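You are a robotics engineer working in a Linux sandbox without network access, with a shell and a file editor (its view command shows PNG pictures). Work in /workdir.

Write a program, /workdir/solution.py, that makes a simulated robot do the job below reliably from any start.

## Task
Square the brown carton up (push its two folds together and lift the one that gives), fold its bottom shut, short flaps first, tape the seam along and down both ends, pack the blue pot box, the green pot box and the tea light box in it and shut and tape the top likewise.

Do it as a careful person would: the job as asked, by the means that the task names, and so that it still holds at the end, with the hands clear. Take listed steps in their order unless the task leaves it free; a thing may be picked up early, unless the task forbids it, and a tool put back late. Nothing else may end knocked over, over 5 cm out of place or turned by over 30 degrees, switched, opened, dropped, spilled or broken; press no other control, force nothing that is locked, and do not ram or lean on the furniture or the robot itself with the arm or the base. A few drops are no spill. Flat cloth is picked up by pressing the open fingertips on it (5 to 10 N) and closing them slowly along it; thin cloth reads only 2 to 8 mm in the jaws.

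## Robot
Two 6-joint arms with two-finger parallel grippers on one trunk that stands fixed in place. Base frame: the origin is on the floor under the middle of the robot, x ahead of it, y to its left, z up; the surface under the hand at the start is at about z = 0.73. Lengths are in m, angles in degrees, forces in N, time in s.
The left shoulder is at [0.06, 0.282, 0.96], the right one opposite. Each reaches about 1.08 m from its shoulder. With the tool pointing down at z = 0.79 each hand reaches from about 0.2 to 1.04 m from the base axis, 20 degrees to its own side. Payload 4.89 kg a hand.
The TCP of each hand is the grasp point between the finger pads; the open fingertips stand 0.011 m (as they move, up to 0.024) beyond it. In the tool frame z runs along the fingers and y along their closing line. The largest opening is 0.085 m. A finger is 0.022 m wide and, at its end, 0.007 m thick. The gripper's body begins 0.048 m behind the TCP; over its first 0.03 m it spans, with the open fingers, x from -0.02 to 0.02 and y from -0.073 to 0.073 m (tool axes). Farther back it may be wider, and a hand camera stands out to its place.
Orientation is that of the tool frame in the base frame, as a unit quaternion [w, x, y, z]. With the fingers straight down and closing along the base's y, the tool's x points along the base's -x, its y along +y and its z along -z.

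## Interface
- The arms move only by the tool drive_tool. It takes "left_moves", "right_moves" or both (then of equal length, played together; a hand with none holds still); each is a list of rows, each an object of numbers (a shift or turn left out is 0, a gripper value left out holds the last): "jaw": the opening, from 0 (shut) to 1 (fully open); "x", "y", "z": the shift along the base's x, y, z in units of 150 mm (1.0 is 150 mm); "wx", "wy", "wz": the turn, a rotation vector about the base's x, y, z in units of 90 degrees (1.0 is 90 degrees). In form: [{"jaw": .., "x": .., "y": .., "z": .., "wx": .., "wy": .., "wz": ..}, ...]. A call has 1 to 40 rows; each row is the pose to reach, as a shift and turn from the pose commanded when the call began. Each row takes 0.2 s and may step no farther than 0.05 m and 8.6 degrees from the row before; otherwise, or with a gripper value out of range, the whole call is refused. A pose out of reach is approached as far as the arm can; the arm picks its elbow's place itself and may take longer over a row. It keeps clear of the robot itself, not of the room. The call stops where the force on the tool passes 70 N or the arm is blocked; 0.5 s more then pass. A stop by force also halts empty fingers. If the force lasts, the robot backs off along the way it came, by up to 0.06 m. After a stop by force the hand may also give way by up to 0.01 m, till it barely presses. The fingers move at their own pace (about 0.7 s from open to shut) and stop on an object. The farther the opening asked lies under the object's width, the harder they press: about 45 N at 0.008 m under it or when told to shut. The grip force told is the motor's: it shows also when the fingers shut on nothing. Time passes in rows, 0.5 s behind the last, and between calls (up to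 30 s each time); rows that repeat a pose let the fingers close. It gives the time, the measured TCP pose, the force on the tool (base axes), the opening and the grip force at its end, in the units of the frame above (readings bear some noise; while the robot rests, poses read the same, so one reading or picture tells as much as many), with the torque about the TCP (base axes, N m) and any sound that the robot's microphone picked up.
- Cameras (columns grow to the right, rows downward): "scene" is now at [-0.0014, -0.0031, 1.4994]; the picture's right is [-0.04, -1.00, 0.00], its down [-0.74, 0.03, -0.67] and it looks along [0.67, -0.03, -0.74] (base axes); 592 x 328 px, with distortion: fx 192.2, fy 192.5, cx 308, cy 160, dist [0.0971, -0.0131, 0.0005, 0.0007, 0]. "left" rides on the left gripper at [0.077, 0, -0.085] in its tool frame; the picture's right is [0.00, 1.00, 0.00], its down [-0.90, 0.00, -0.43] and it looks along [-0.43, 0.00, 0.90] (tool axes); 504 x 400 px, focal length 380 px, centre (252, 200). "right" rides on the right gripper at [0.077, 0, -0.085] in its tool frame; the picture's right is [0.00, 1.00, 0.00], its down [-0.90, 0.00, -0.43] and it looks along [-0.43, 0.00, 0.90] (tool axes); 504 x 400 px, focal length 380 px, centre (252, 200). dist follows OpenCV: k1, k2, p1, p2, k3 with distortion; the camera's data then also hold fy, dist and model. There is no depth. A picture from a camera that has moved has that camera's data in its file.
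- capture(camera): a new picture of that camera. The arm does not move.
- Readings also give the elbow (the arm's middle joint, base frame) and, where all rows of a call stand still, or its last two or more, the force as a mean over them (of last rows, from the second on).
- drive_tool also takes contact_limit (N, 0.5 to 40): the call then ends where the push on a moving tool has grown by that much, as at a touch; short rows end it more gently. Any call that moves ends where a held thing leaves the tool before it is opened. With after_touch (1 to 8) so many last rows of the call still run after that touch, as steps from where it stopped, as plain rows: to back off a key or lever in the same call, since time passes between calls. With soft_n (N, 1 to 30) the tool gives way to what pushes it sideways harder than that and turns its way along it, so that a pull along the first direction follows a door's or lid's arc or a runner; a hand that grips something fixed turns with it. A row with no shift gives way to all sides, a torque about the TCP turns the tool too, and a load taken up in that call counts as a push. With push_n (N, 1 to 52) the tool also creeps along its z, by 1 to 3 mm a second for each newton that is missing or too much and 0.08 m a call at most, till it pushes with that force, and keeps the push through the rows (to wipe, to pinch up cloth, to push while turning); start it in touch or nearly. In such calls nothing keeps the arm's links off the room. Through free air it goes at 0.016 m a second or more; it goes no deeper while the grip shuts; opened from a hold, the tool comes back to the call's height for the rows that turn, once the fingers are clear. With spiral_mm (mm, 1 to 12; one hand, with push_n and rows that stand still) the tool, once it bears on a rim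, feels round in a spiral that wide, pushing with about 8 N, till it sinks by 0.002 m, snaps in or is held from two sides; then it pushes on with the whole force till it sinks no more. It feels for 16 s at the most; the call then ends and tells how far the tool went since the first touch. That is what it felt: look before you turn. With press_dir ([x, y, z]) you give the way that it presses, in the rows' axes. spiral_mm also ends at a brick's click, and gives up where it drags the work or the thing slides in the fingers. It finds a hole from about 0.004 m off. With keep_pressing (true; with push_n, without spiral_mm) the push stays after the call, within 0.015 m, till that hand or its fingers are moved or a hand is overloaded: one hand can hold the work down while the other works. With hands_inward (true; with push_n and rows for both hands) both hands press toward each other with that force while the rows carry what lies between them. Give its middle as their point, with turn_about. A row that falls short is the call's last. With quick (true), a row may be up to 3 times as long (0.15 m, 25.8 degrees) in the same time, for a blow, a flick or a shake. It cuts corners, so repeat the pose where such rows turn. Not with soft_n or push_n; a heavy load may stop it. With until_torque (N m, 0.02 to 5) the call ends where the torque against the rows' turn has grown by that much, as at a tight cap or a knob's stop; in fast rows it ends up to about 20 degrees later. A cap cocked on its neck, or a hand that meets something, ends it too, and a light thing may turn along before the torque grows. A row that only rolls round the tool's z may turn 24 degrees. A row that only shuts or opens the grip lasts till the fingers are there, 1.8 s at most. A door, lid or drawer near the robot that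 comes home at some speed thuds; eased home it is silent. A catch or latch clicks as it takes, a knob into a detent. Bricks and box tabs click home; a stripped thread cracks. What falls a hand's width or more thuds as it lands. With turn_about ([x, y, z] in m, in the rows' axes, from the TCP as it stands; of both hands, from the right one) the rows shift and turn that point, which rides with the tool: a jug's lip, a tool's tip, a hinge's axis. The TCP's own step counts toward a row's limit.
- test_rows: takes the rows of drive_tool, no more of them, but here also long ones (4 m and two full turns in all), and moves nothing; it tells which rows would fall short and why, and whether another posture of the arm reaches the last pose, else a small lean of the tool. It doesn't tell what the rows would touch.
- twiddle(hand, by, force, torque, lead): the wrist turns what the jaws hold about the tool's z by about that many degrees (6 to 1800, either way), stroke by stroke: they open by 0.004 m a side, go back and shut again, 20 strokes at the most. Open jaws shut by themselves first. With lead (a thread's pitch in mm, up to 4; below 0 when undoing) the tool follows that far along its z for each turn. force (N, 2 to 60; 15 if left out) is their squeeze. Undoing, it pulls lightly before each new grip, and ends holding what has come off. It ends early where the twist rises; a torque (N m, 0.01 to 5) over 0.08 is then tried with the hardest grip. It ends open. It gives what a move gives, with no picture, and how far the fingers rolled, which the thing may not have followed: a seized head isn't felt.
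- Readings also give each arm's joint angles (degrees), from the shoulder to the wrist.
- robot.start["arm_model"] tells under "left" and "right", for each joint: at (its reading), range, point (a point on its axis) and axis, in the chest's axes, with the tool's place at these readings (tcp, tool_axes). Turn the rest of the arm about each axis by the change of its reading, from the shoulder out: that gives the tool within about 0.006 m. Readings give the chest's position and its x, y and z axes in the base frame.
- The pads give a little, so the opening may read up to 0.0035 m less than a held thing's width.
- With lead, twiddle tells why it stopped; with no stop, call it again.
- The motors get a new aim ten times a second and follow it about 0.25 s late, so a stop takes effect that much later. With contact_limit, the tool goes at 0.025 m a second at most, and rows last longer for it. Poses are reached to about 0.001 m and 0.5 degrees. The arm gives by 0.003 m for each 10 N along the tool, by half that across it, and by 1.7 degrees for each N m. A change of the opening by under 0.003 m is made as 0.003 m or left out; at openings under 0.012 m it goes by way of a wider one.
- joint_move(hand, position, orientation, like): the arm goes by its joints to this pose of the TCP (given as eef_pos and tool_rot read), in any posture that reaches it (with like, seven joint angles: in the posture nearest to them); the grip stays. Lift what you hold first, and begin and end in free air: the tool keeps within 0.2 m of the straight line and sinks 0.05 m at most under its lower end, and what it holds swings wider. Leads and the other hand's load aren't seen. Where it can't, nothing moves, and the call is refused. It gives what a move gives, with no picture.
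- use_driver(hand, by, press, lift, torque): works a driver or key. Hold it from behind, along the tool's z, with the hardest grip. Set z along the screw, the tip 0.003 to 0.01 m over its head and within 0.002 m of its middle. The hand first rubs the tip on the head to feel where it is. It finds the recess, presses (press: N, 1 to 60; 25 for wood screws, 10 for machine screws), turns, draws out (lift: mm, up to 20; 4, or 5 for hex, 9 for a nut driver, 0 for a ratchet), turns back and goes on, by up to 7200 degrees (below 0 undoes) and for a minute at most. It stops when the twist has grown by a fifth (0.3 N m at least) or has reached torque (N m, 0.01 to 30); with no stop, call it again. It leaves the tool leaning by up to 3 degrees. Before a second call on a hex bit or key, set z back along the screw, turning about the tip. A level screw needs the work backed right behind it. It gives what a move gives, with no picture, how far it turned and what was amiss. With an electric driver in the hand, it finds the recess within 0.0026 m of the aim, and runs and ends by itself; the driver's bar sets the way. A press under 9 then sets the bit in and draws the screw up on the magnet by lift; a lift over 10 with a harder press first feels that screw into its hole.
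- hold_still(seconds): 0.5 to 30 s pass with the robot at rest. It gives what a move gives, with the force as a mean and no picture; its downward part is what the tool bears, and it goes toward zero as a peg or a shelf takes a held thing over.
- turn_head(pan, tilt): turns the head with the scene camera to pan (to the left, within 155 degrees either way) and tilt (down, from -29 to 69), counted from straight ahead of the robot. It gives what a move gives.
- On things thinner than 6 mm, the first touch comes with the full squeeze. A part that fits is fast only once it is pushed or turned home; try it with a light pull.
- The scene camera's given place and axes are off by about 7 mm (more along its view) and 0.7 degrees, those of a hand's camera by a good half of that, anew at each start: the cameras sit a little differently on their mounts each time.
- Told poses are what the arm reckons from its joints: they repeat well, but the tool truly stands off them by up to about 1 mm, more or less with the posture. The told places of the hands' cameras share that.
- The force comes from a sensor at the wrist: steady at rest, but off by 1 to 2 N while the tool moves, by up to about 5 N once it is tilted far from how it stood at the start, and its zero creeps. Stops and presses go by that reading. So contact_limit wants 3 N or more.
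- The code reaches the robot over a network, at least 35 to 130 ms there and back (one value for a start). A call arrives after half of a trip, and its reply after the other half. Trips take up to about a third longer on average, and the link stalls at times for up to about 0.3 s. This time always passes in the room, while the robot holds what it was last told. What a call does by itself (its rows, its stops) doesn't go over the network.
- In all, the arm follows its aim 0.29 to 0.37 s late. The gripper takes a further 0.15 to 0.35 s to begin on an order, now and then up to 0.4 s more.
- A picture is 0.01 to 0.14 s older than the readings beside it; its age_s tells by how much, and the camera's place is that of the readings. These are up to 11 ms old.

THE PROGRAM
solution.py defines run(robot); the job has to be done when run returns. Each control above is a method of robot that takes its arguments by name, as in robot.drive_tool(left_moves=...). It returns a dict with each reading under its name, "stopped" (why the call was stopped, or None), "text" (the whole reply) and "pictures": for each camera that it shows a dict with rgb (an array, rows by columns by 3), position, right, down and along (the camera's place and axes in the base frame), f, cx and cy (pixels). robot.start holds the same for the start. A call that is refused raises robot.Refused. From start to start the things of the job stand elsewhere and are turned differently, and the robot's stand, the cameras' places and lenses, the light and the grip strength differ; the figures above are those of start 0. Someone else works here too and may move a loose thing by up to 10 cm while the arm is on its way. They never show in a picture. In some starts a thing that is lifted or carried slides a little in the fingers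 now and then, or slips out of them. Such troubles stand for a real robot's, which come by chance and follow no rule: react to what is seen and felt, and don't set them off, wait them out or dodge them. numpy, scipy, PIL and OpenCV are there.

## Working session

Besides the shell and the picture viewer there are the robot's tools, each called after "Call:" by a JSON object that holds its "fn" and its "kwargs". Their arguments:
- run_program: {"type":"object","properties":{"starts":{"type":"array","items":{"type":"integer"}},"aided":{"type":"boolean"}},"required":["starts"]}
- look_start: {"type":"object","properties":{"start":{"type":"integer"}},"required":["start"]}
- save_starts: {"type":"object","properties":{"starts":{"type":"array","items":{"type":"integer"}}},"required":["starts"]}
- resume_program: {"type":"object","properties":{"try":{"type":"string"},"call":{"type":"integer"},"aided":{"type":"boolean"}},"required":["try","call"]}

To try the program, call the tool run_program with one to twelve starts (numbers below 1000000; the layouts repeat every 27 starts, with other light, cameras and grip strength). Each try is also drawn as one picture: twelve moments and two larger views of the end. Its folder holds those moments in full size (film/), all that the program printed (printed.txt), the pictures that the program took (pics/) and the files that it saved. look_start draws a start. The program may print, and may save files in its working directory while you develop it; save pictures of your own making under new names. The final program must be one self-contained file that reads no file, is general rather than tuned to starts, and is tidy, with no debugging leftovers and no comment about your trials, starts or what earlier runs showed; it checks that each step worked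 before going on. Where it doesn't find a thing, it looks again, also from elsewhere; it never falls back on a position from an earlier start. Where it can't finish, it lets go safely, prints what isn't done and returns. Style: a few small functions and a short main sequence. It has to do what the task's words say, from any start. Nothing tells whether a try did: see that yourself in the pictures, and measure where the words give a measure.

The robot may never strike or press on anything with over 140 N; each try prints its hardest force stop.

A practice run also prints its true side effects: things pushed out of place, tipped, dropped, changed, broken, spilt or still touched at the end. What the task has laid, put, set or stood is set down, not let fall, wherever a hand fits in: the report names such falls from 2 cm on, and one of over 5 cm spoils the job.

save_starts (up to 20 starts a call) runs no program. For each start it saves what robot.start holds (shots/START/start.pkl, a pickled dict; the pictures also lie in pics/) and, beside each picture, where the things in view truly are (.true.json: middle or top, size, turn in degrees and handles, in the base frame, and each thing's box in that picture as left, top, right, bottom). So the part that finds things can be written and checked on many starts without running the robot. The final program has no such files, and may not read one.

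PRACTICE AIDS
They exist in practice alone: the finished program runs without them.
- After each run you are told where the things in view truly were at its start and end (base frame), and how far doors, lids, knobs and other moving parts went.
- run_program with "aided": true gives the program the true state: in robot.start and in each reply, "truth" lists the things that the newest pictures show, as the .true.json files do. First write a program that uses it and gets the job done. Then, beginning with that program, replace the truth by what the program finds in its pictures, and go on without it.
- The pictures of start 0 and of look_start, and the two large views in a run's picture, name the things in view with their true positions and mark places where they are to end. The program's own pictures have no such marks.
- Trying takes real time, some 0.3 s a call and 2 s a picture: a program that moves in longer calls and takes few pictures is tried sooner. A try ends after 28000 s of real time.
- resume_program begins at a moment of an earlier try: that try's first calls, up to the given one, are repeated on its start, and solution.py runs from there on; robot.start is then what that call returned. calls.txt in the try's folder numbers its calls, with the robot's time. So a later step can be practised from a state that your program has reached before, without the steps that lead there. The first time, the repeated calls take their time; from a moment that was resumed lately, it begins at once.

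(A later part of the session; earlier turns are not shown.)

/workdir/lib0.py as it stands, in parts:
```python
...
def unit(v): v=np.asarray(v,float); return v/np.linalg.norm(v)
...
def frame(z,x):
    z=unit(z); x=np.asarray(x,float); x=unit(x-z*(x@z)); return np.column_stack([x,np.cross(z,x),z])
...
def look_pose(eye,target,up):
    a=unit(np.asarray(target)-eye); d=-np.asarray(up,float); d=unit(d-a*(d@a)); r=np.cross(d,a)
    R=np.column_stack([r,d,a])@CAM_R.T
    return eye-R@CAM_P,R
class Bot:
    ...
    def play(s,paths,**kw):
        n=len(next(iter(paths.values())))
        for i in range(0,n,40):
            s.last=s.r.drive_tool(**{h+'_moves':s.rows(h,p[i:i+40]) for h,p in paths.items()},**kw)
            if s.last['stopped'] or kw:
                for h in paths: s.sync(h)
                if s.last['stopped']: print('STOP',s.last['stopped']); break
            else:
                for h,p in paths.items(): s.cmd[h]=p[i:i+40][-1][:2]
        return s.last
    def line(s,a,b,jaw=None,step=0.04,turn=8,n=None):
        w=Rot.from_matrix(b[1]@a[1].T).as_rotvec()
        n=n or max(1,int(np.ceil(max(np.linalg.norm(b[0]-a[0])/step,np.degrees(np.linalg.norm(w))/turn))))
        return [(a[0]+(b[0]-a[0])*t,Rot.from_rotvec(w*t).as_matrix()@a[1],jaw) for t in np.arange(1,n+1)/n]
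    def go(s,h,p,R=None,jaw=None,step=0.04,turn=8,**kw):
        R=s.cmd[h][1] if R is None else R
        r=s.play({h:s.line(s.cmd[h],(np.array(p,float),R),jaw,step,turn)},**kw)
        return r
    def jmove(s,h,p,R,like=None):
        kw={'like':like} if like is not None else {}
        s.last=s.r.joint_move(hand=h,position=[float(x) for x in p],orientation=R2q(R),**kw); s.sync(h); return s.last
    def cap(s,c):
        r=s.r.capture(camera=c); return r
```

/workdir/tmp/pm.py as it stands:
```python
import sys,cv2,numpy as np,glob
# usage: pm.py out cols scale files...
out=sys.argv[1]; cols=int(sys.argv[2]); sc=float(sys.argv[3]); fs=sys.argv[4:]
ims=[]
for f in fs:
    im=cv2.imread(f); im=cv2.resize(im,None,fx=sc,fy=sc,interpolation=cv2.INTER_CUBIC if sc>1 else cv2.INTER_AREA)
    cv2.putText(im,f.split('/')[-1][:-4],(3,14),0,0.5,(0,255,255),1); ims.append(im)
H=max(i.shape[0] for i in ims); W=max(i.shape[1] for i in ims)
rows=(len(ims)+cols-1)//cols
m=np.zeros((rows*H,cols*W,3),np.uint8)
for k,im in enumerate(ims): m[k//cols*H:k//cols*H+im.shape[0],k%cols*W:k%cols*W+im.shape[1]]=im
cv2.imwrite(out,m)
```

View /workdir/tmp/m.png

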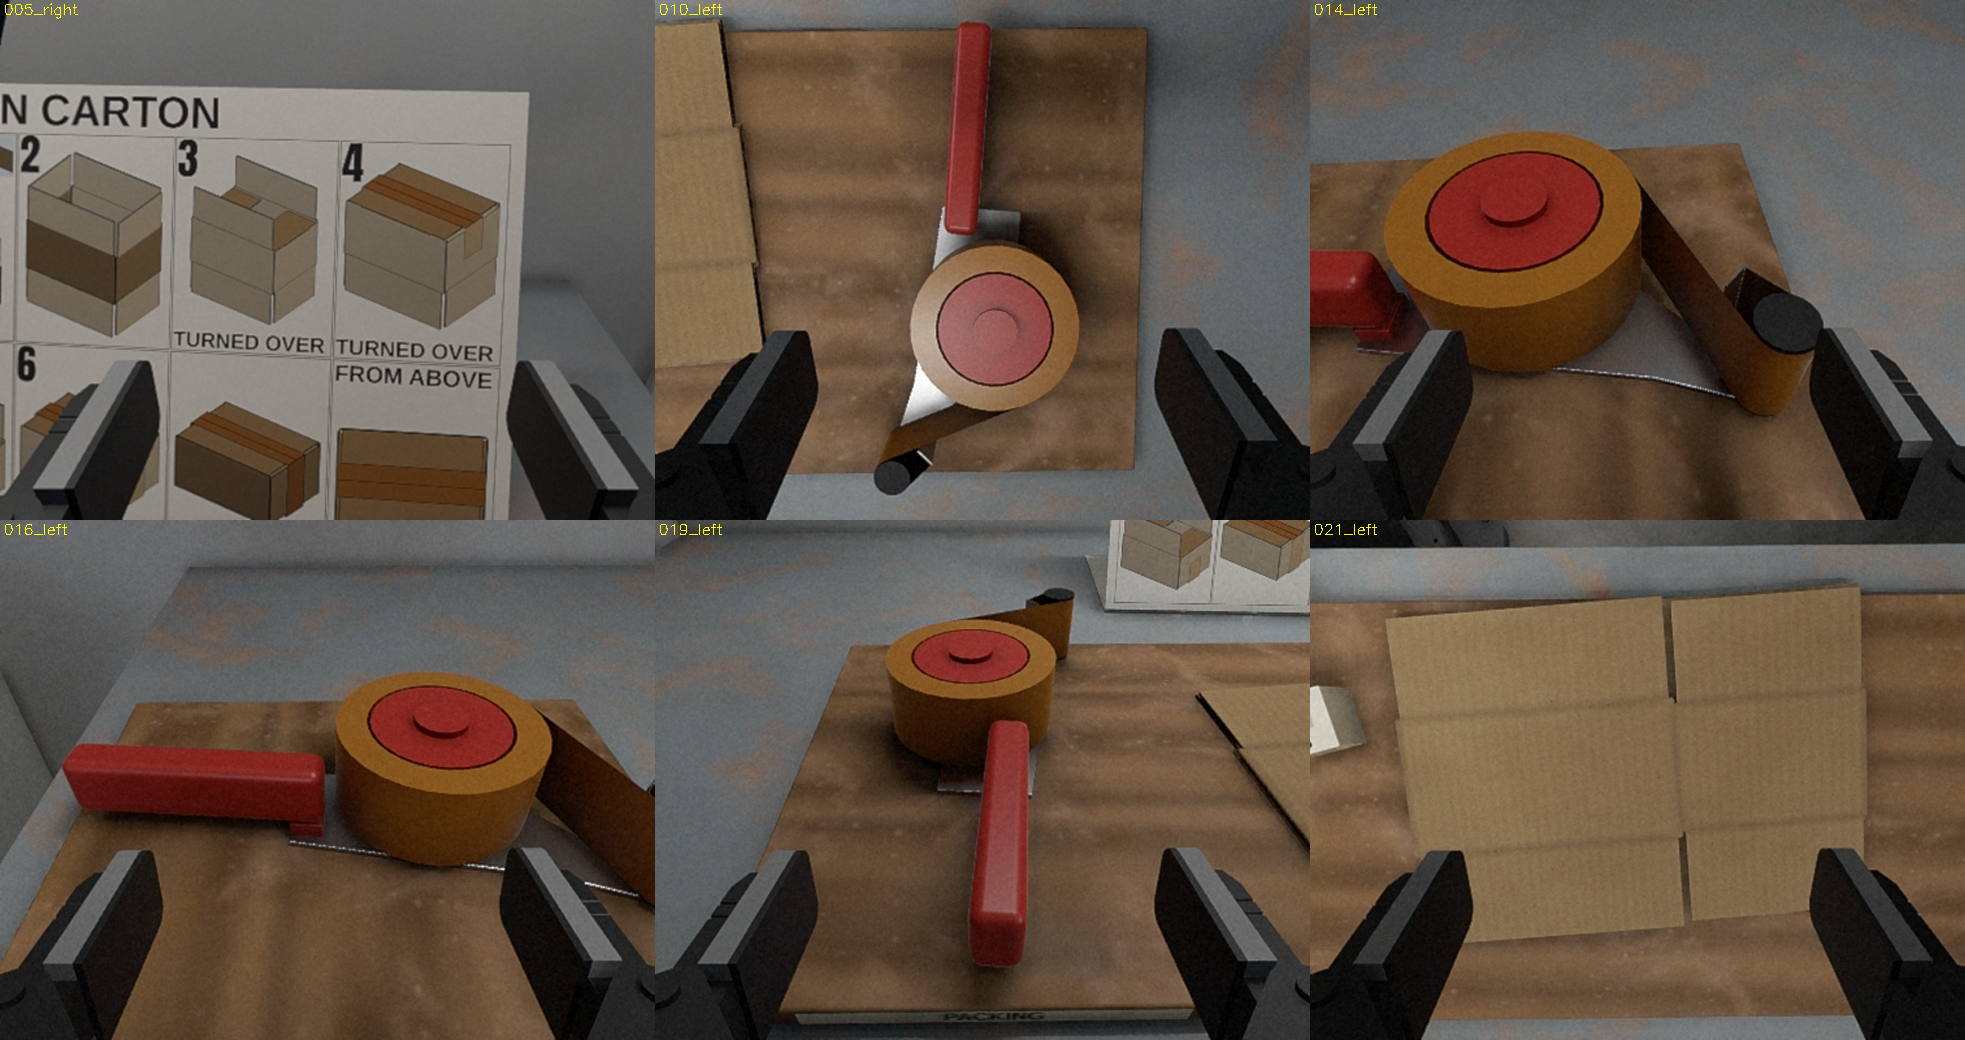

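View /workdir/runs/004_start4/film.png

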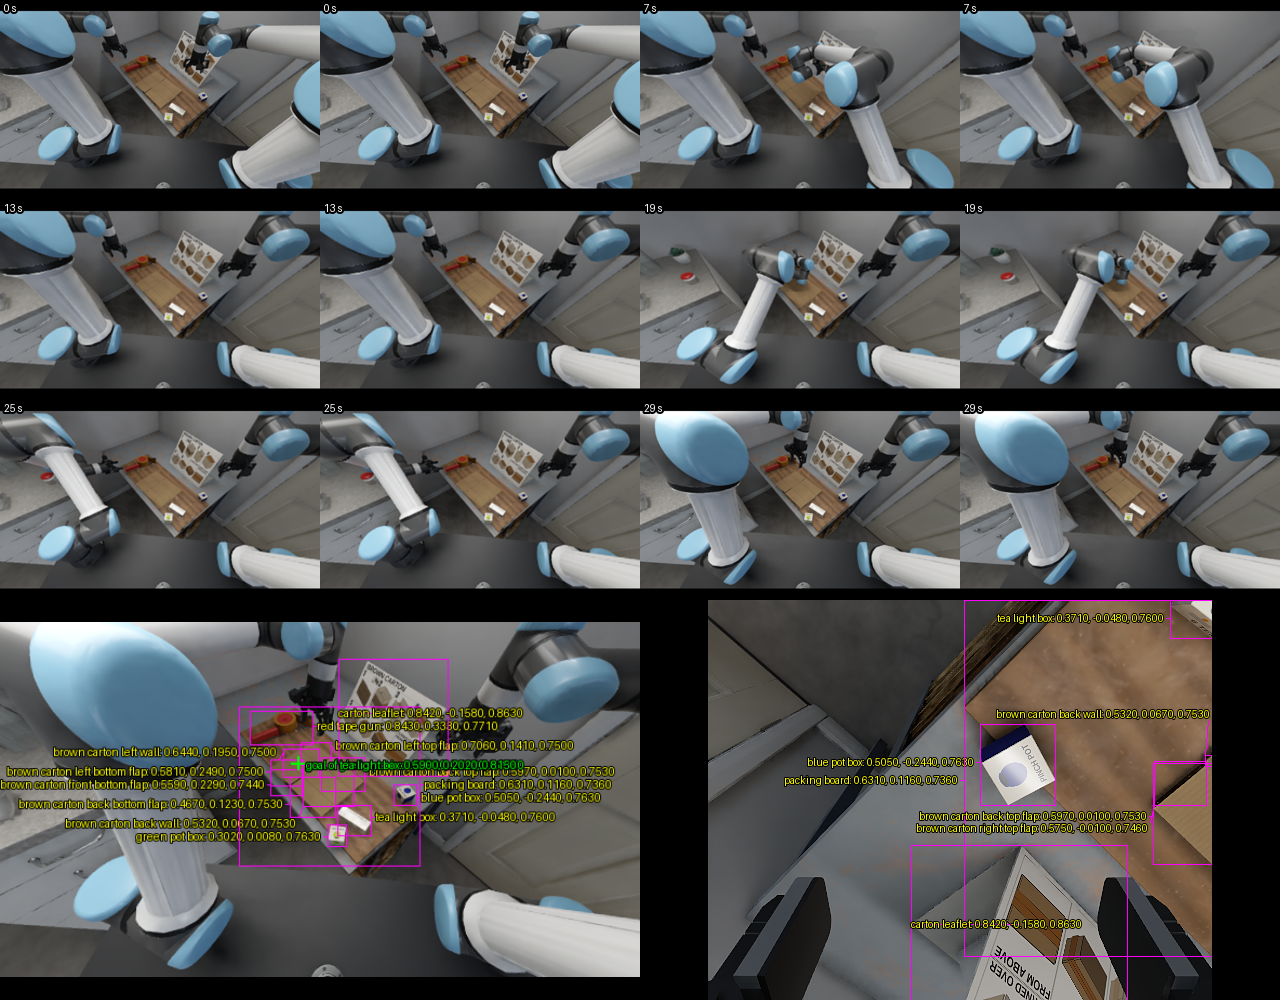

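```bash
cd /workdir; cat > kin.py <<'E'
import numpy as np, pickle
from lib0 import *
def rod(a,t):
    K=np.array([[0,-a[2],a[1]],[a[2],0,-a[0]],[-a[1],a[0],0]]); return np.eye(3)+np.sin(t)*K+(1-np.cos(t))*K@K
class Arm:
    def __init__(s,start,h):
        m=start['arm_model'][h]; k=[0,1,3,4,5,6]; s.h=h
        c=np.array(start['chest position'])
        s.at=np.array(m['at'])[k]; s.rng=np.array(m['range'])[k]
        s.pt=np.array(m['point'])[k]+c; s.ax=np.array([unit(m['axis'][i]) for i in k])
        s.tcp=np.array(m['tcp'])+c; s.R0=Rot.from_matrix(np.array(m['tool_axes']).T).as_matrix()
    def fk(s,q,full=False):
        R=np.eye(3); t=np.zeros(3); P=[];A=[]
        for i in range(6):
            P.append(R@s.pt[i]+t); A.append(R@s.ax[i])
            Ri=rod(s.ax[i],np.radians(q[i]-s.at[i])); t=R@(s.pt[i]-Ri@s.pt[i])+t; R=R@Ri
        p=R@s.tcp+t; Rt=R@s.R0
        return (p,Rt,np.array(P),np.array(A)) if full else (p,Rt)
    def ik(s,p,R,q0,it=60):
        q=np.array(q0,float)
        for _ in range(it):
            pc,Rc,P,A=s.fk(q,True)
            e=np.r_[p-pc,0.3*Rot.from_matrix(R@Rc.T).as_rotvec()]
            if np.linalg.norm(e)<1e-4: return q
            J=np.vstack([np.cross(A,pc-P).T,0.3*A.T])
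            d=np.degrees(np.linalg.solve(J.T@J+1e-5*np.eye(6),J.T@e)); d*=min(1,20/np.abs(d).max())
            q=q+d
        return None
    def wrap(s,q):
        mid=s.rng.mean(1); return (q-mid+180)%360-180+mid
    def ok(s,q,m=0): return q is not None and np.all(q>=s.rng[:,0]+m) and np.all(q<=s.rng[:,1]-m)
    def all_ik(s,p,R,n=30):
        out=[]; rs=np.random.RandomState(0)
        for _ in range(n):
            q=s.ik(p,R,rs.uniform(s.rng[:,0],s.rng[:,1]))
            if q is None: continue
            q=s.wrap(q)
            if s.ok(q) and not any(np.abs(q-o).max()<2 for o in out): out.append(q)
        return out
def q6(r,h): return np.array(r[h+'_joint angles'])[[0,1,3,4,5,6]]
def q7(q): return [float(x) for x in (q[0],q[1],0,q[2],q[3],q[4],q[5])]
def load(s): return pickle.load(open(f'/workdir/shots/{s}/start.pkl','rb'))
E
cat > tmp/rect.py <<'E'
import sys; sys.path.insert(0,'/workdir')
from lib0 import *
def loadpic(f):
    j=json.load(open(f[:-4]+'.json')); j={k:(np.array(v) if isinstance(v,list) else v) for k,v in j.items()}
    j['rgb']=cv2.imread(f)[...,::-1].copy(); return j
def proj(pic,P):
    d=np.asarray(P,float)-pic['position']; z=d@pic['along']; x=(d@pic['right'])/z; y=(d@pic['down'])/z
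    if 'dist' in pic:
        k1,k2,p1,p2,k3=pic['dist']; r2=x*x+y*y; g=1+r2*(k1+r2*(k2+r2*k3))
        x,y=x*g+2*p1*x*y+p2*(r2+2*x*x),y*g+p1*(r2+2*y*y)+2*p2*x*y
    return np.stack([pic['cx']+pic['f']*x,pic['cy']+pic.get('fy',pic['f'])*y],-1)
def rectify(pic,o,ex,ey,xr,yr,res):
    xs=np.arange(xr[0],xr[1],res); ys=np.arange(yr[1],yr[0],-res)
    P=np.asarray(o)+xs[None,:,None]*ex+ys[:,None,None]*ey
    uv=proj(pic,P).astype(np.float32)-0.5
    return cv2.remap(pic['rgb'],uv[...,0],uv[...,1],cv2.INTER_CUBIC)
def grid(im,xr,yr,res,step=0.02):
    im=im.copy(); ov=im.copy()
    for x in np.arange(np.ceil(xr[0]/step)*step,xr[1],step):
        c=int(round((x-xr[0])/res)); cv2.line(ov,(c,0),(c,im.shape[0]),(0,255,255),1); cv2.putText(im,'%d'%round(x*1000),(c+2,12),0,0.4,(255,255,0),1); cv2.putText(ov,'%d'%round(x*1000),(c+2,12),0,0.4,(255,255,0),1)
    for y in np.arange(np.ceil(yr[0]/step)*step,yr[1],step):
        r=int(round((yr[1]-y)/res)); cv2.line(ov,(0,r),(im.shape[1],r),(0,255,255),1); cv2.putText(im,'%d'%round(y*1000),(2,r-2),0,0.4,(255,255,0),1); cv2.putText(ov,'%d'%round(y*1000),(2,r-2),0,0.4,(255,255,0),1)
    return cv2.addWeighted(im,0.75,ov,0.25,0)
E
cat > tmp/t1.py <<'E'
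import sys; sys.path.insert(0,'/workdir')
from kin import *
st=load(4); L=Arm(st,'left'); R=Arm(st,'right')
print(L.fk([-38.2, 51.0, 84.7, -20.6, -16.2, -65.3])[0], R.fk([-2.1, -13.5, 115.5, 102.1, 90.0, -2.1])[0])
u=np.array([np.cos(np.radians(-135)),np.sin(np.radians(-135)),0]); v=np.cross(Z,u)
leaf=np.array([0.842,-0.158,0.863]); gun=np.array([0.843,0.333,0.771])
head=gun+v*0.13+u*0.02
np.set_printoptions(precision=0,suppress=True)
for nm,(A,eye,t,up) in dict(a=(L,head+Z*0.2,head,u),b=(L,head+Z*0.16+v*0.1,head,Z),c=(L,head+Z*0.15+v*0.1+u*0.1,head,Z),d=(L,head+Z*0.16-u*0.1+v*0.05,head,-Z),d2=(L,head+Z*0.2-u*0.12+v*0.05,head,Z),e=(L,leaf-v*0.42+Z*0.25-u*0.1,leaf+Z*0.03-u*0.05,Z),f=(L,leaf-v*0.42+Z*0.25-u*0.1,leaf+Z*0.03-u*0.05,-Z)).items():
    p,Rm=look_pose(eye,t,up); print(nm,(p*1000),A.all_ik(p,Rm))
E
python3 tmp/t1.py
```

```text
[0.71088202 0.46562993 0.84503935] [ 0.44939307 -0.30021855  1.05003932]
a [944. 250. 861.] []
b [970. 178. 820.] []
c [921. 137. 818.] []
d [942. 234. 860.] []
d2 [1011.  264.  861.] []
e [ 667.  145. 1033.] [array([ -6.,  18., 107.,  31., -32.,  -3.])]
f [ 685.  121. 1092.] [array([  5.,  13.,  98., 138.,  64., -40.])]
```

```bash
cd /workdir; cat > tmp/t2.py <<'E'
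import sys; sys.path.insert(0,'/workdir/tmp')
from rect import *
pic=loadpic('runs/004_start4/pics/010_left.png')
a=np.array([np.cos(np.radians(-50)),np.sin(np.radians(-50)),0]); b=np.cross(Z,a)
xr=(-0.18,0.18); yr=(-0.09,0.09); res=0.0003
ims=[grid(rectify(pic,[0.843,0.333,z],a,b,xr,yr,res),xr,yr,res) for z in (0.745,0.797)]
cv2.imwrite('tmp/m.png',np.vstack(ims)[...,::-1])
E
python3 tmp/t2.py
```

```text
(no output)
```

View /workdir/tmp/m.png

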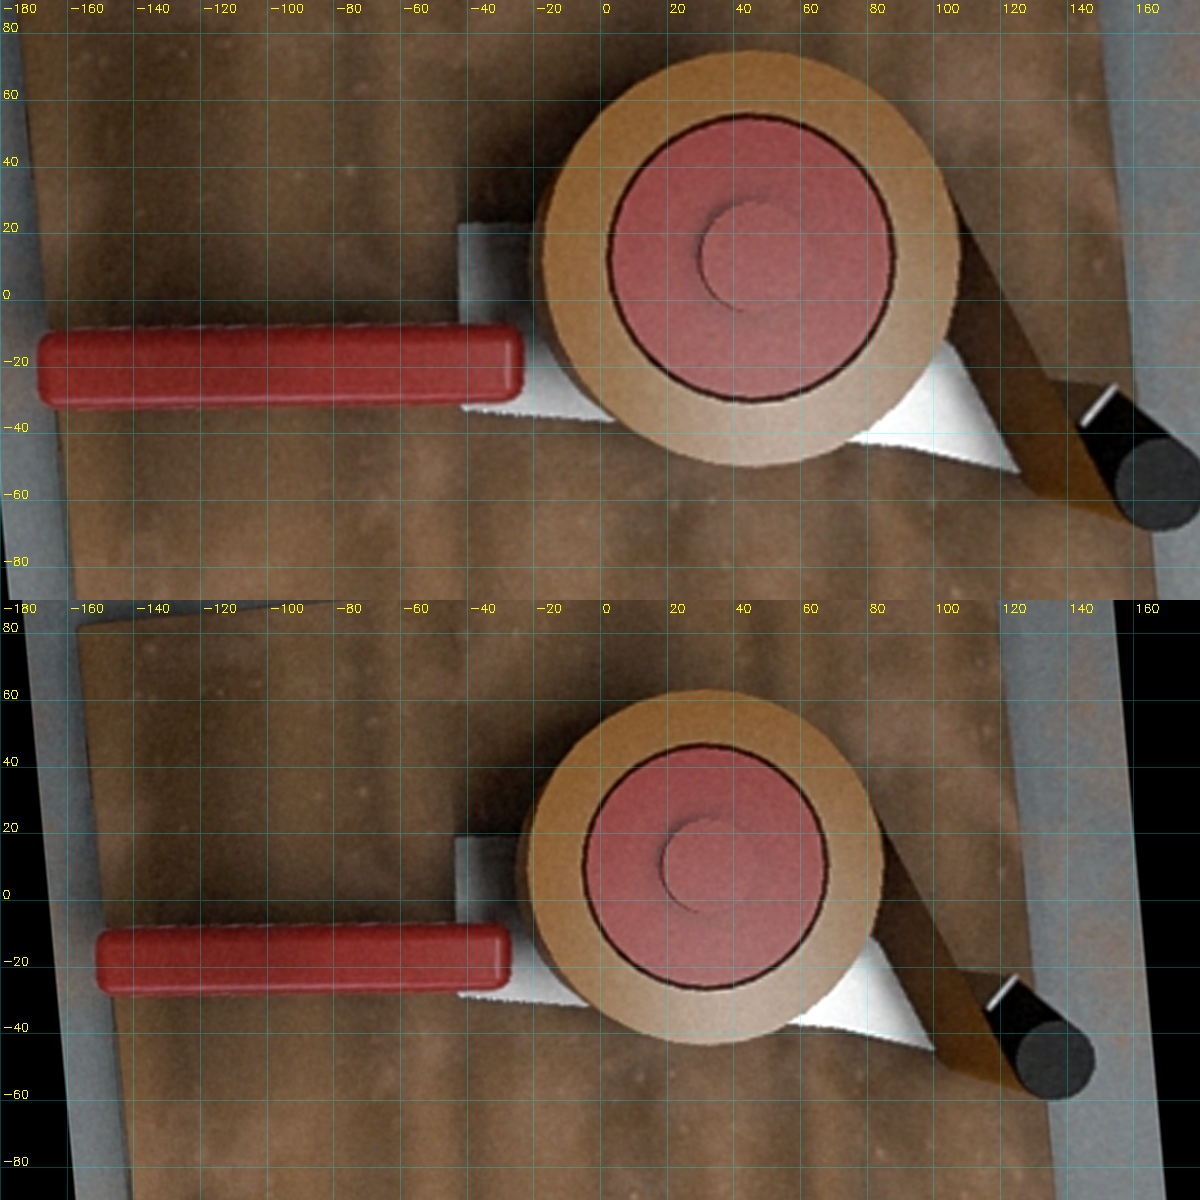

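```bash
cd /workdir; cat >> lib0.py <<'E'
def ang(d): return np.array([np.cos(np.radians(d)),np.sin(np.radians(d)),0])
def tru(r): return {t['name']:t for t in r['truth']}
def short(n): return n.replace('brown carton','').replace(' flap','').replace('bottom','B').replace('top','T').replace('wall','W').strip() or 'carton'
def state(b,cams=('scene',),tag=''):
    T={}
    for c in cams: T.update(tru(b.cap(c)))
    s=' '.join('%s=%d'%(short(n).replace(' ',''),t['now']) for n,t in sorted(T.items()) if 'now' in t)
    c=T.get('brown carton'); i=T.get('brown carton inside')
    print(tag,'|',s,'|',(c['centre'],c['yaw'],c['tilt']) if c else '',i and (i['top'],i['yaw']))
    return T
def fs(b,tag=''):
    r=b.last; print(tag,'L',r['left_eef_pos'],r['left_force'],'R',r['right_eef_pos'],r['right_force'],r['stopped'] or '', r.get('sound') or '')
def hold(b,hs,n=3,jaw=None): return b.play({h:[b.cmd[h]+(jaw,)]*n for h in hs})
E
cat > solution.py <<'E'
import sys; sys.path.insert(0,'/workdir')
from lib0 import *
np.set_printoptions(precision=4,suppress=True)
def run(robot):
    b=Bot(robot); T=tru(robot.start)
    u=ang(-131); v=np.cross(Z,u); ZB=0.742
    Rf=np.array([0.467,-0.009,ZB]); Lf=Rf-u*0.34
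    RL=frame(-Z,-u); RR=frame(-Z,u)
    b.play({'left':b.line(b.cmd['left'],(Lf-u*0.022+Z*0.06,RL),0.55,n=20),'right':b.line(b.cmd['right'],(Rf+u*0.022+Z*0.06,RR),0.55,n=20)})
    fs(b,'above'); state(b,('scene','left','right'))
    for h in ('left','right'):
        b.go(h,b.cmd[h][0]-Z*0.05,step=0.003,contact_limit=4); fs(b,'board'); print(b.last['text']) if h=='left' else 0
        b.go(h,b.cmd[h][0]+Z*0.002); fs(b,'up')
    for k in range(16):
        b.play({'left':[(b.cmd['left'][0]+u*0.001,RL,None)]*3,'right':[(b.cmd['right'][0]-u*0.001,RR,None)]*3}); fs(b,'in %d'%k)
        if np.array(b.last['right_force'])@u>14: break
    state(b,('scene','left','right'))
    p0=b.cmd['right'][0]
    for th in (4,6,9,12,16,20,30,40,50,60):
        t=np.radians(th); p=p0+0.14*(u*(np.cos(t)-1)+Z*(np.sin(t)-np.sin(np.radians(2))))
        b.go('right',p,step=0.005); fs(b,'arc %d'%th); state(b)
    state(b,('scene','left','right'))
E
```

```text
(no output)
```

Call:
{"fn": "run_program", "kwargs": {"starts": [4], "aided": true}}

```text
start 4: the program ran to its end; ended at 48 s after 49 calls; force stops 1, the hardest at 73 N; side effects: carton right is still touched; carton left is still touched; picture: runs/005_start4/film.png
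truly, at the start (base frame, m): brown carton middle [0.624, 0.172, 0.744], turned -131.0 degrees; blue pot box middle [0.505, -0.244, 0.763], turned -149.0 degrees; brown carton inside top [0.59, 0.202, 0.815], turned -131.0 degrees; green pot box middle [0.302, 0.008, 0.763], turned 87.0 degrees; tea light box middle [0.371, -0.048, 0.76], turned 59.0 degrees; brown carton right top flap middle [0.575, -0.01, 0.746], turned to -0.0 degrees (shut 90.0, open 0.0); brown carton back top flap middle [0.597, 0.01, 0.753], turned to 0.0 degrees (shut 90.0, open 0.0); brown carton left bottom flap middle [0.581, 0.249, 0.75], turned to 0.0 degrees (shut 90.0, open 0.0); brown carton right wall middle [0.512, 0.044, 0.746], turned to 2.0 degrees (shut 90.0, open 0.0); brown carton front bottom flap middle [0.559, 0.229, 0.744], turned to 0.0 degrees (shut 90.0, open 0.0); brown carton back wall middle [0.532, 0.067, 0.753], turned to 178.0 degrees (shut 90.0, open 0.0); brown carton left wall middle [0.644, 0.195, 0.75], turned to 2.0 degrees (shut 90.0, open 0.0); red tape gun middle [0.843, 0.333, 0.771], turned -50.0 degrees; carton leaflet middle [0.842, -0.158, 0.863], turned -138.0 degrees; brown carton left top flap middle [0.706, 0.141, 0.75], turned to 0.0 degrees (shut 90.0, open 0.0); brown carton back bottom flap middle [0.467, 0.123, 0.753], turned to 0.0 degrees (shut 90.0, open 0.0)
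truly, at the end (base frame, m): brown carton middle [0.649, 0.204, 0.779], turned -130.0 degrees; blue pot box middle [0.505, -0.244, 0.763], turned -149.0 degrees; brown carton inside top [0.632, 0.252, 0.846], turned -130.0 degrees; green pot box middle [0.302, 0.008, 0.763], turned 87.0 degrees; tea light box middle [0.371, -0.048, 0.76], turned 59.0 degrees; brown carton left wall middle [0.669, 0.227, 0.774], turned to 2.0 degrees (shut 90.0, open 0.0); brown carton right wall middle [0.547, 0.083, 0.841], turned to 2.0 degrees (shut 90.0, open 0.0); brown carton left top flap middle [0.732, 0.174, 0.774], turned to 0.0 degrees (shut 90.0, open 0.0); brown carton left bottom flap middle [0.606, 0.281, 0.774], turned to 0.0 degrees (shut 90.0, open 0.0); brown carton back wall middle [0.567, 0.106, 0.836], turned to 178.0 degrees (shut 90.0, open 0.0); brown carton right bottom flap middle [0.484, 0.136, 0.841], turned to -0.0 degrees (shut 90.0, open 0.0); brown carton right top flap middle [0.61, 0.03, 0.841], turned to -0.0 degrees (shut 90.0, open 0.0); brown carton front top flap middle [0.715, 0.148, 0.779], turned to 0.0 degrees (shut 90.0, open 0.0); brown carton front bottom flap middle [0.583, 0.26, 0.779], turned to 0.0 degrees (shut 90.0, open 0.0); brown carton back bottom flap middle [0.501, 0.162, 0.836], turned to 0.0 degrees (shut 90.0, open 0.0); brown carton back top flap middle [0.633, 0.051, 0.836], turned to 0.0 degrees (shut 90.0, open 0.0)
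truly, parts that move: brown carton right top flap turns from 90 (shut) to 0 (open) degrees: -0 at the start, -0 to -0 on the way, -0 at the end; brown carton back top flap turns from 90 (shut) to 0 (open) degrees: 0 at the start, 0 to 0 on the way, 0 at the end; brown carton left bottom flap turns from 90 (shut) to 0 (open) degrees: 0 at the start, 0 to 0 on the way, 0 at the end; brown carton right wall turns from 90 (shut) to 0 (open) degrees: 2 at the start, 2 to 2 on the way, 2 at the end; brown carton front bottom flap turns from 90 (shut) to 0 (open) degrees: 0 at the start, 0 to 0 on the way, 0 at the end; brown carton back wall turns from 90 (shut) to 0 (open) degrees: 178 at the start, 178 to 178 on the way, 178 at the end; brown carton left wall turns from 90 (shut) to 0 (open) degrees: 2 at the start, 2 to 2 on the way, 2 at the end; brown carton left top flap turns from 90 (shut) to 0 (open) degrees: 0 at the start, 0 to 0 on the way, 0 at the end
0 leftB=0 leftT=0 leftW=2 rightB=0 rightT=0 rightW=2 | ([0.624, 0.173, 0.749], -131.0, 2) ([0.592, 0.205, 0.821], -131.0)
arc 12 L [0.6972, 0.2568, 0.7666] [12.2, 13.4, -1.4] R [0.4614, -0.0161, 0.7875] [-11.7, -13.4, 1.2]  
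 | backB=0 backT=0 backW=178 frontB=0 frontT=0 leftB=0 leftT=0 leftW=2 rightB=0 rightT=0 rightW=2 | ([0.624, 0.173, 0.751], -131.0, 3) ([0.593, 0.206, 0.822], -131.0)
arc 16 L [0.6981, 0.2574, 0.7666] [13.8, 15.3, -2.6] R [0.4632, -0.0148, 0.7981] [-14.0, -15.5, 1.4]  
 | backB=0 backT=0 backW=178 frontB=0 frontT=0 leftB=0 leftT=0 leftW=2 rightB=0 rightT=0 rightW=2 | ([0.625, 0.174, 0.754], -131.0, 5) ([0.596, 0.208, 0.825], -131.0)
arc 20 L [0.6983, 0.2583, 0.7665] [15.4, 17.7, -3.4] R [0.4639, -0.0127, 0.8071] [-15.7, -17.5, 2.3]  
 | backB=0 backT=0 backW=178 frontB=0 frontT=0 leftB=0 leftT=0 leftW=2 rightB=0 rightT=0 rightW=2 | ([0.626, 0.175, 0.756], -131.0, 7) ([0.598, 0.211, 0.827], -131.0)
arc 30 L [0.7009, 0.2612, 0.7661] [22.8, 26.5, -6.3] R [0.4689, -0.007, 0.8298] [-23.4, -27.1, 6.2]  
 | backB=0 backT=0 backW=178 frontB=0 frontT=0 leftB=0 leftT=0 leftW=2 rightB=0 rightT=0 rightW=2 | ([0.629, 0.179, 0.763], -131.0, 11) ([0.604, 0.218, 0.833], -131.0)
arc 40 L [0.7034, 0.2649, 0.7659] [31.5, 35.8, -8.9] R [0.4755, 0.0006, 0.8512] [-32.9, -36.9, 12.6]  
 | backB=0 backT=0 backW=178 frontB=0 frontT=0 leftB=0 leftT=0 leftW=2 rightB=0 rightT=0 rightW=2 | ([0.632, 0.183, 0.769], -131.0, 15) ([0.61, 0.226, 0.838], -131.0)
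STOP stopped in row 5 (right hand): the force on the tool passed its limit at 73 N (the readings are from after the stop); the commanded pose is now the measured one
arc 50 L [0.707, 0.2695, 0.766] [2.5, 2.1, 0.4] R [0.4826, 0.0089, 0.8689] [-2.8, -2.8, 0.4] stopped in row 5 (right hand): the force on the tool passed its limit at 73 N (the readings are from after the stop); the commanded pose is now the measured one 
 | backB=0 backT=0 backW=178 frontB=0 frontT=0 leftB=0 leftT=0 leftW=2 rightB=0 rightT=0 rightW=2 | ([0.637, 0.189, 0.774], -131.0, 18) ([0.617, 0.235, 0.842], -131.0)
arc 60 L [0.7169, 0.2832, 0.7663] [33.7, 37.8, -9.7] R [0.4989, 0.0277, 0.8862] [-37.1, -41.8, 20.7]  
 | backB=0 backT=0 backW=178 frontB=0 frontT=0 leftB=0 leftT=0 leftW=2 rightB=0 rightT=0 rightW=2 | ([0.649, 0.204, 0.779], -130.0, 21) ([0.632, 0.252, 0.846], -130.0)
 | backB=0 backT=0 backW=178 frontB=0 frontT=0 leftB=0 leftT=0 leftW=2 rightB=0 rightT=0 rightW=2 | ([0.649, 0.204, 0.779], -130.0, 21) ([0.632, 0.252, 0.846], -130.0)
```

```bash
cd /workdir; grep -v '^ |' runs/005_start4/printed.txt | grep -v -E '^(left|right|chest|head)' | cut -c1-250 | head -30; ls runs/005_start4/pics/*.png | xargs -n1 basename | tr '\n' ' '; python3 tmp/pm.py tmp/m.png 3 1.0 $(ls runs/005_start4/pics/*left.png | tail -n 3)  $(ls runs/005_start4/pics/*right.png | tail -n 3)
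```

```text
above L [0.704, 0.264, 0.802] [-0.1, 0.5, 0.0] R [0.4527, -0.0259, 0.8017] [0.4, -0.5, 0.8]  
STOP stopped in row 15 (left hand): the force on the tool changed by as much as was asked; the commanded pose now lies on the row's line, as far along as the tool got
board L [0.7044, 0.2639, 0.7637] [-0.3, 0.1, 0.5] R [0.4527, -0.0258, 0.8019] [0.5, -0.6, 0.8] stopped in row 15 (left hand): the force on the tool changed by as much as was asked; the commanded pose now lies on the row's line, as far along as the to
time_s: 8.6
stopped in row 15 (left hand): the force on the tool changed by as much as was asked; the commanded pose now lies on the row's line, as far along as the tool got
up L [0.7042, 0.2636, 0.7658] [0.0, 0.4, -0.4] R [0.4527, -0.0258, 0.8019] [0.5, -0.2, 0.9]  
STOP stopped in row 15 (right hand): the force on the tool changed by as much as was asked; the commanded pose now lies on the row's line, as far along as the tool got
board L [0.7043, 0.2636, 0.7658] [-0.3, 0.4, -0.2] R [0.4526, -0.0259, 0.7639] [0.2, 0.6, 1.7] stopped in row 15 (right hand): the force on the tool changed by as much as was asked; the commanded pose now lies on the row's line, as far along as the t
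up L [0.7043, 0.2636, 0.7659] [-0.1, 0.2, -0.1] R [0.4526, -0.0257, 0.7661] [-0.4, 0.3, 0.7]  
in 0 L [0.7034, 0.2629, 0.7658] [-0.1, 0.3, 0.1] R [0.4534, -0.0245, 0.7659] [0.0, 0.6, 0.4]  
in 1 L [0.7027, 0.2619, 0.7658] [-0.3, 0.3, 0.2] R [0.4544, -0.0245, 0.7659] [-0.1, 1.0, 0.5]  
in 2 L [0.7027, 0.2619, 0.7657] [0.0, 0.1, 0.2] R [0.4542, -0.0236, 0.7658] [0.1, 0.0, 0.5]  
in 3 L [0.7016, 0.2606, 0.7658] [0.2, 0.0, -0.1] R [0.4553, -0.0225, 0.7659] [0.0, 0.3, 0.5]  
in 4 L [0.701, 0.2595, 0.7659] [0.2, 0.3, -0.3] R [0.4564, -0.0212, 0.7658] [-0.4, -0.1, 0.4]  
in 5 L [0.6999, 0.2588, 0.7658] [-0.1, 0.0, -0.5] R [0.4575, -0.0213, 0.766] [0.0, 0.2, 0.8]  
in 6 L [0.6999, 0.2588, 0.7658] [-0.3, 0.2, -0.1] R [0.4571, -0.0202, 0.7657] [-0.3, -0.3, 0.6]  
in 7 L [0.6991, 0.2574, 0.7658] [0.1, 0.2, -0.3] R [0.4582, -0.0191, 0.7658] [-0.4, 0.2, 0.2]  
in 8 L [0.6981, 0.2562, 0.7657] [0.1, 0.1, 0.1] R [0.4592, -0.0181, 0.7658] [-0.8, -0.5, 0.3]  
in 9 L [0.6976, 0.2553, 0.766] [0.7, 1.0, -0.3] R [0.4597, -0.0176, 0.7657] [-0.7, -0.8, 0.5]  
in 10 L [0.6972, 0.2557, 0.7663] [3.0, 3.3, 0.2] R [0.4599, -0.0173, 0.7655] [-3.4, -3.0, 0.4]  
in 11 L [0.6975, 0.2553, 0.7667] [3.4, 4.5, 0.2] R [0.4598, -0.0173, 0.7652] [-4.2, -4.3, 0.6]  
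in 12 L [0.6971, 0.2562, 0.7669] [6.7, 7.2, 1.2] R [0.4602, -0.0172, 0.765] [-6.9, -8.0, 1.9]  
in 13 L [0.697, 0.2564, 0.7668] [8.2, 8.8, 0.0] R [0.4606, -0.0173, 0.7652] [-8.6, -8.5, 0.6]  
in 14 L [0.6969, 0.2561, 0.7677] [10.5, 11.7, 0.3] R [0.4603, -0.0169, 0.7646] [-10.2, -12.5, 1.0]  
arc 4 L [0.6967, 0.2564, 0.767] [10.1, 11.6, -0.5] R [0.4605, -0.0173, 0.7692] [-10.4, -10.9, 0.4]  
arc 6 L [0.6969, 0.2567, 0.767] [11.0, 12.2, -0.7] R [0.4606, -0.0167, 0.7733] [-11.0, -11.8, 0.2]  
arc 9 L [0.6969, 0.2568, 0.7669] [11.0, 12.9, -1.1] R [0.4608, -0.0161, 0.7809] [-11.3, -12.4, -0.2]  
arc 12 L [0.6972, 0.2568, 0.7666] [12.2, 13.4, -1.4] R [0.4614, -0.0161, 0.7875] [-11.7, -13.4, 1.2]  
arc 16 L [0.6981, 0.2574, 0.7666] [13.8, 15.3, -2.6] R [0.4632, -0.0148, 0.7981] [-14.0, -15.5, 1.4]  
arc 20 L [0.6983, 0.2583, 0.7665] [15.4, 17.7, -3.4] R [0.4639, -0.0127, 0.8071] [-15.7, -17.5, 2.3]  
000_left.png 000_right.png 000_scene.png 002_scene.png 003_left.png 004_right.png 028_scene.png 029_left.png 030_right.png 032_scene.png 034_scene.png 036_scene.png 038_scene.png 040_scene.png 042_scene.png 044_scene.png 046_scene.png 048_scene.png 050_scene.png 051_scene.png 052_left.png 053_right.png 
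```

View /workdir/tmp/m.png

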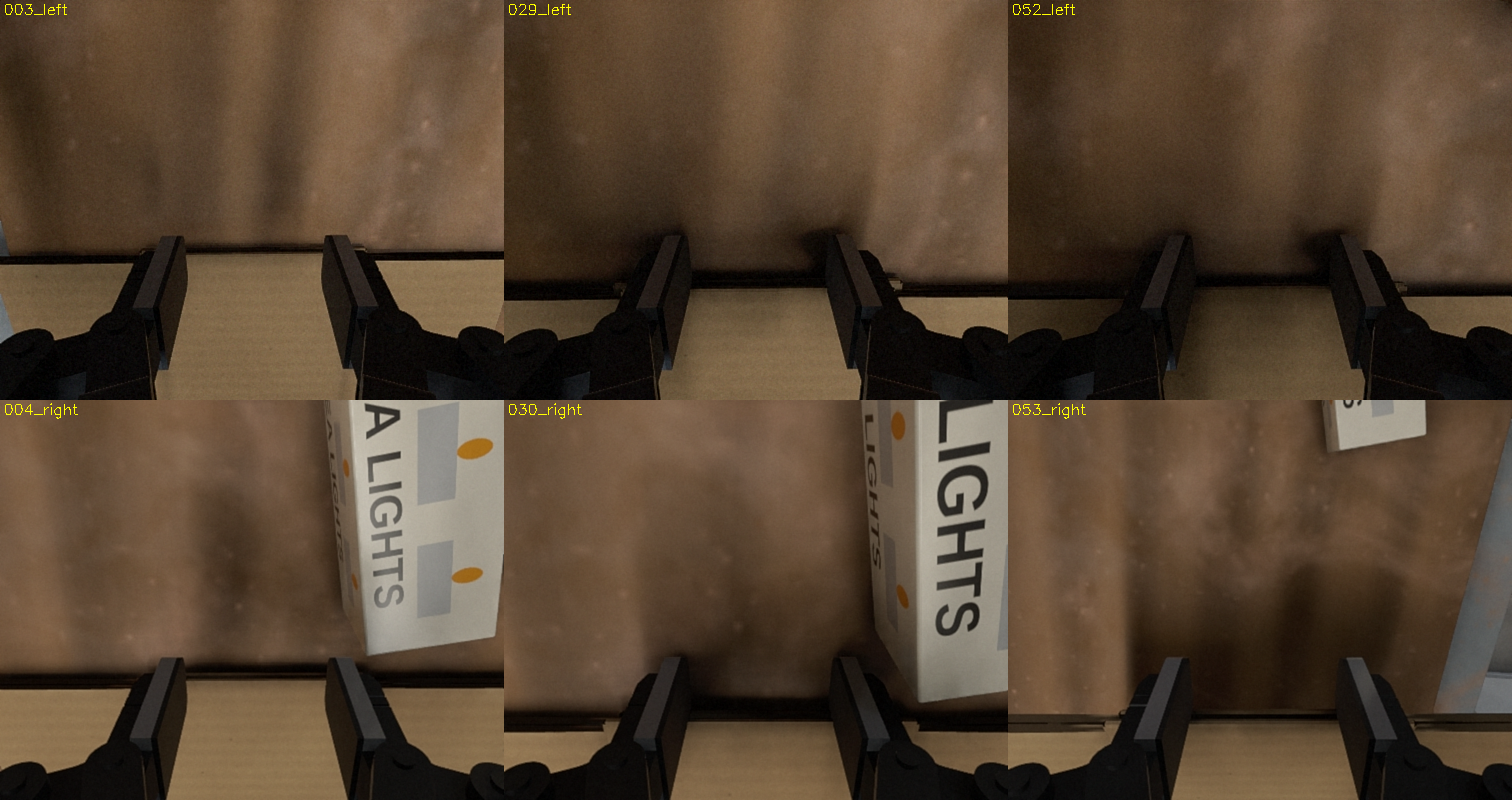

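```bash
cd /workdir; cat >> lib0.py <<'E'
def fs(b,tag=''):
    r=b.last; print(tag,'L',r['left_eef_pos'],r['left_force'],'R',r['right_eef_pos'],r['right_force'],(r['stopped'] or '')[:60], r.get('sound') or '')
E
sed -i "s/print('STOP',s.last\['stopped'\]); break/break/" lib0.py
cat > solution.py <<'E'
import sys; sys.path.insert(0,'/workdir')
from lib0 import *
np.set_printoptions(precision=4,suppress=True)
def run(robot):
    b=Bot(robot); T=tru(robot.start)
    u=ang(-131); v=np.cross(Z,u); ZB=0.742
    Rf=np.array([0.467,-0.009,ZB]); Lf=Rf-u*0.34
    RL=frame(-Z,-u); RR=frame(-Z,u)
    b.play({'left':b.line(b.cmd['left'],(Lf-u*0.016+Z*0.06,RL),0.55,n=20),'right':b.line(b.cmd['right'],(Rf+u*0.016+Z*0.06,RR),0.55,n=20)})
    b.play({'left':b.line(b.cmd['left'],(Lf-u*0.016+Z*0.0235,RL),0.55,n=4),'right':b.line(b.cmd['right'],(Rf+u*0.016+Z*0.0235,RR),0.55,n=4)})
    for k in range(16):
        b.play({'left':[(b.cmd['left'][0]+u*0.0015,RL,None)]*3,'right':[(b.cmd['right'][0]-u*0.0015,RR,None)]*3}); fs(b,'in %d'%k)
        if np.array(b.last['right_force'])@u>15: state(b)
        if np.array(b.last['right_force'])@u>35: break
    p0=b.cmd['left'][0]
    for th in (3,4,6,9,12,16,20,30,40):
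        t=np.radians(th); p=p0+0.2*(-u*(np.cos(t)-1)+Z*(np.sin(t)-np.sin(np.radians(2))))
        b.go('left',p,step=0.005); fs(b,'arc %d'%th); state(b)
        if abs(np.array(b.last['right_force'])@u)>55: break
    state(b,('scene','left','right'))
E
```

```text
(no output)
```

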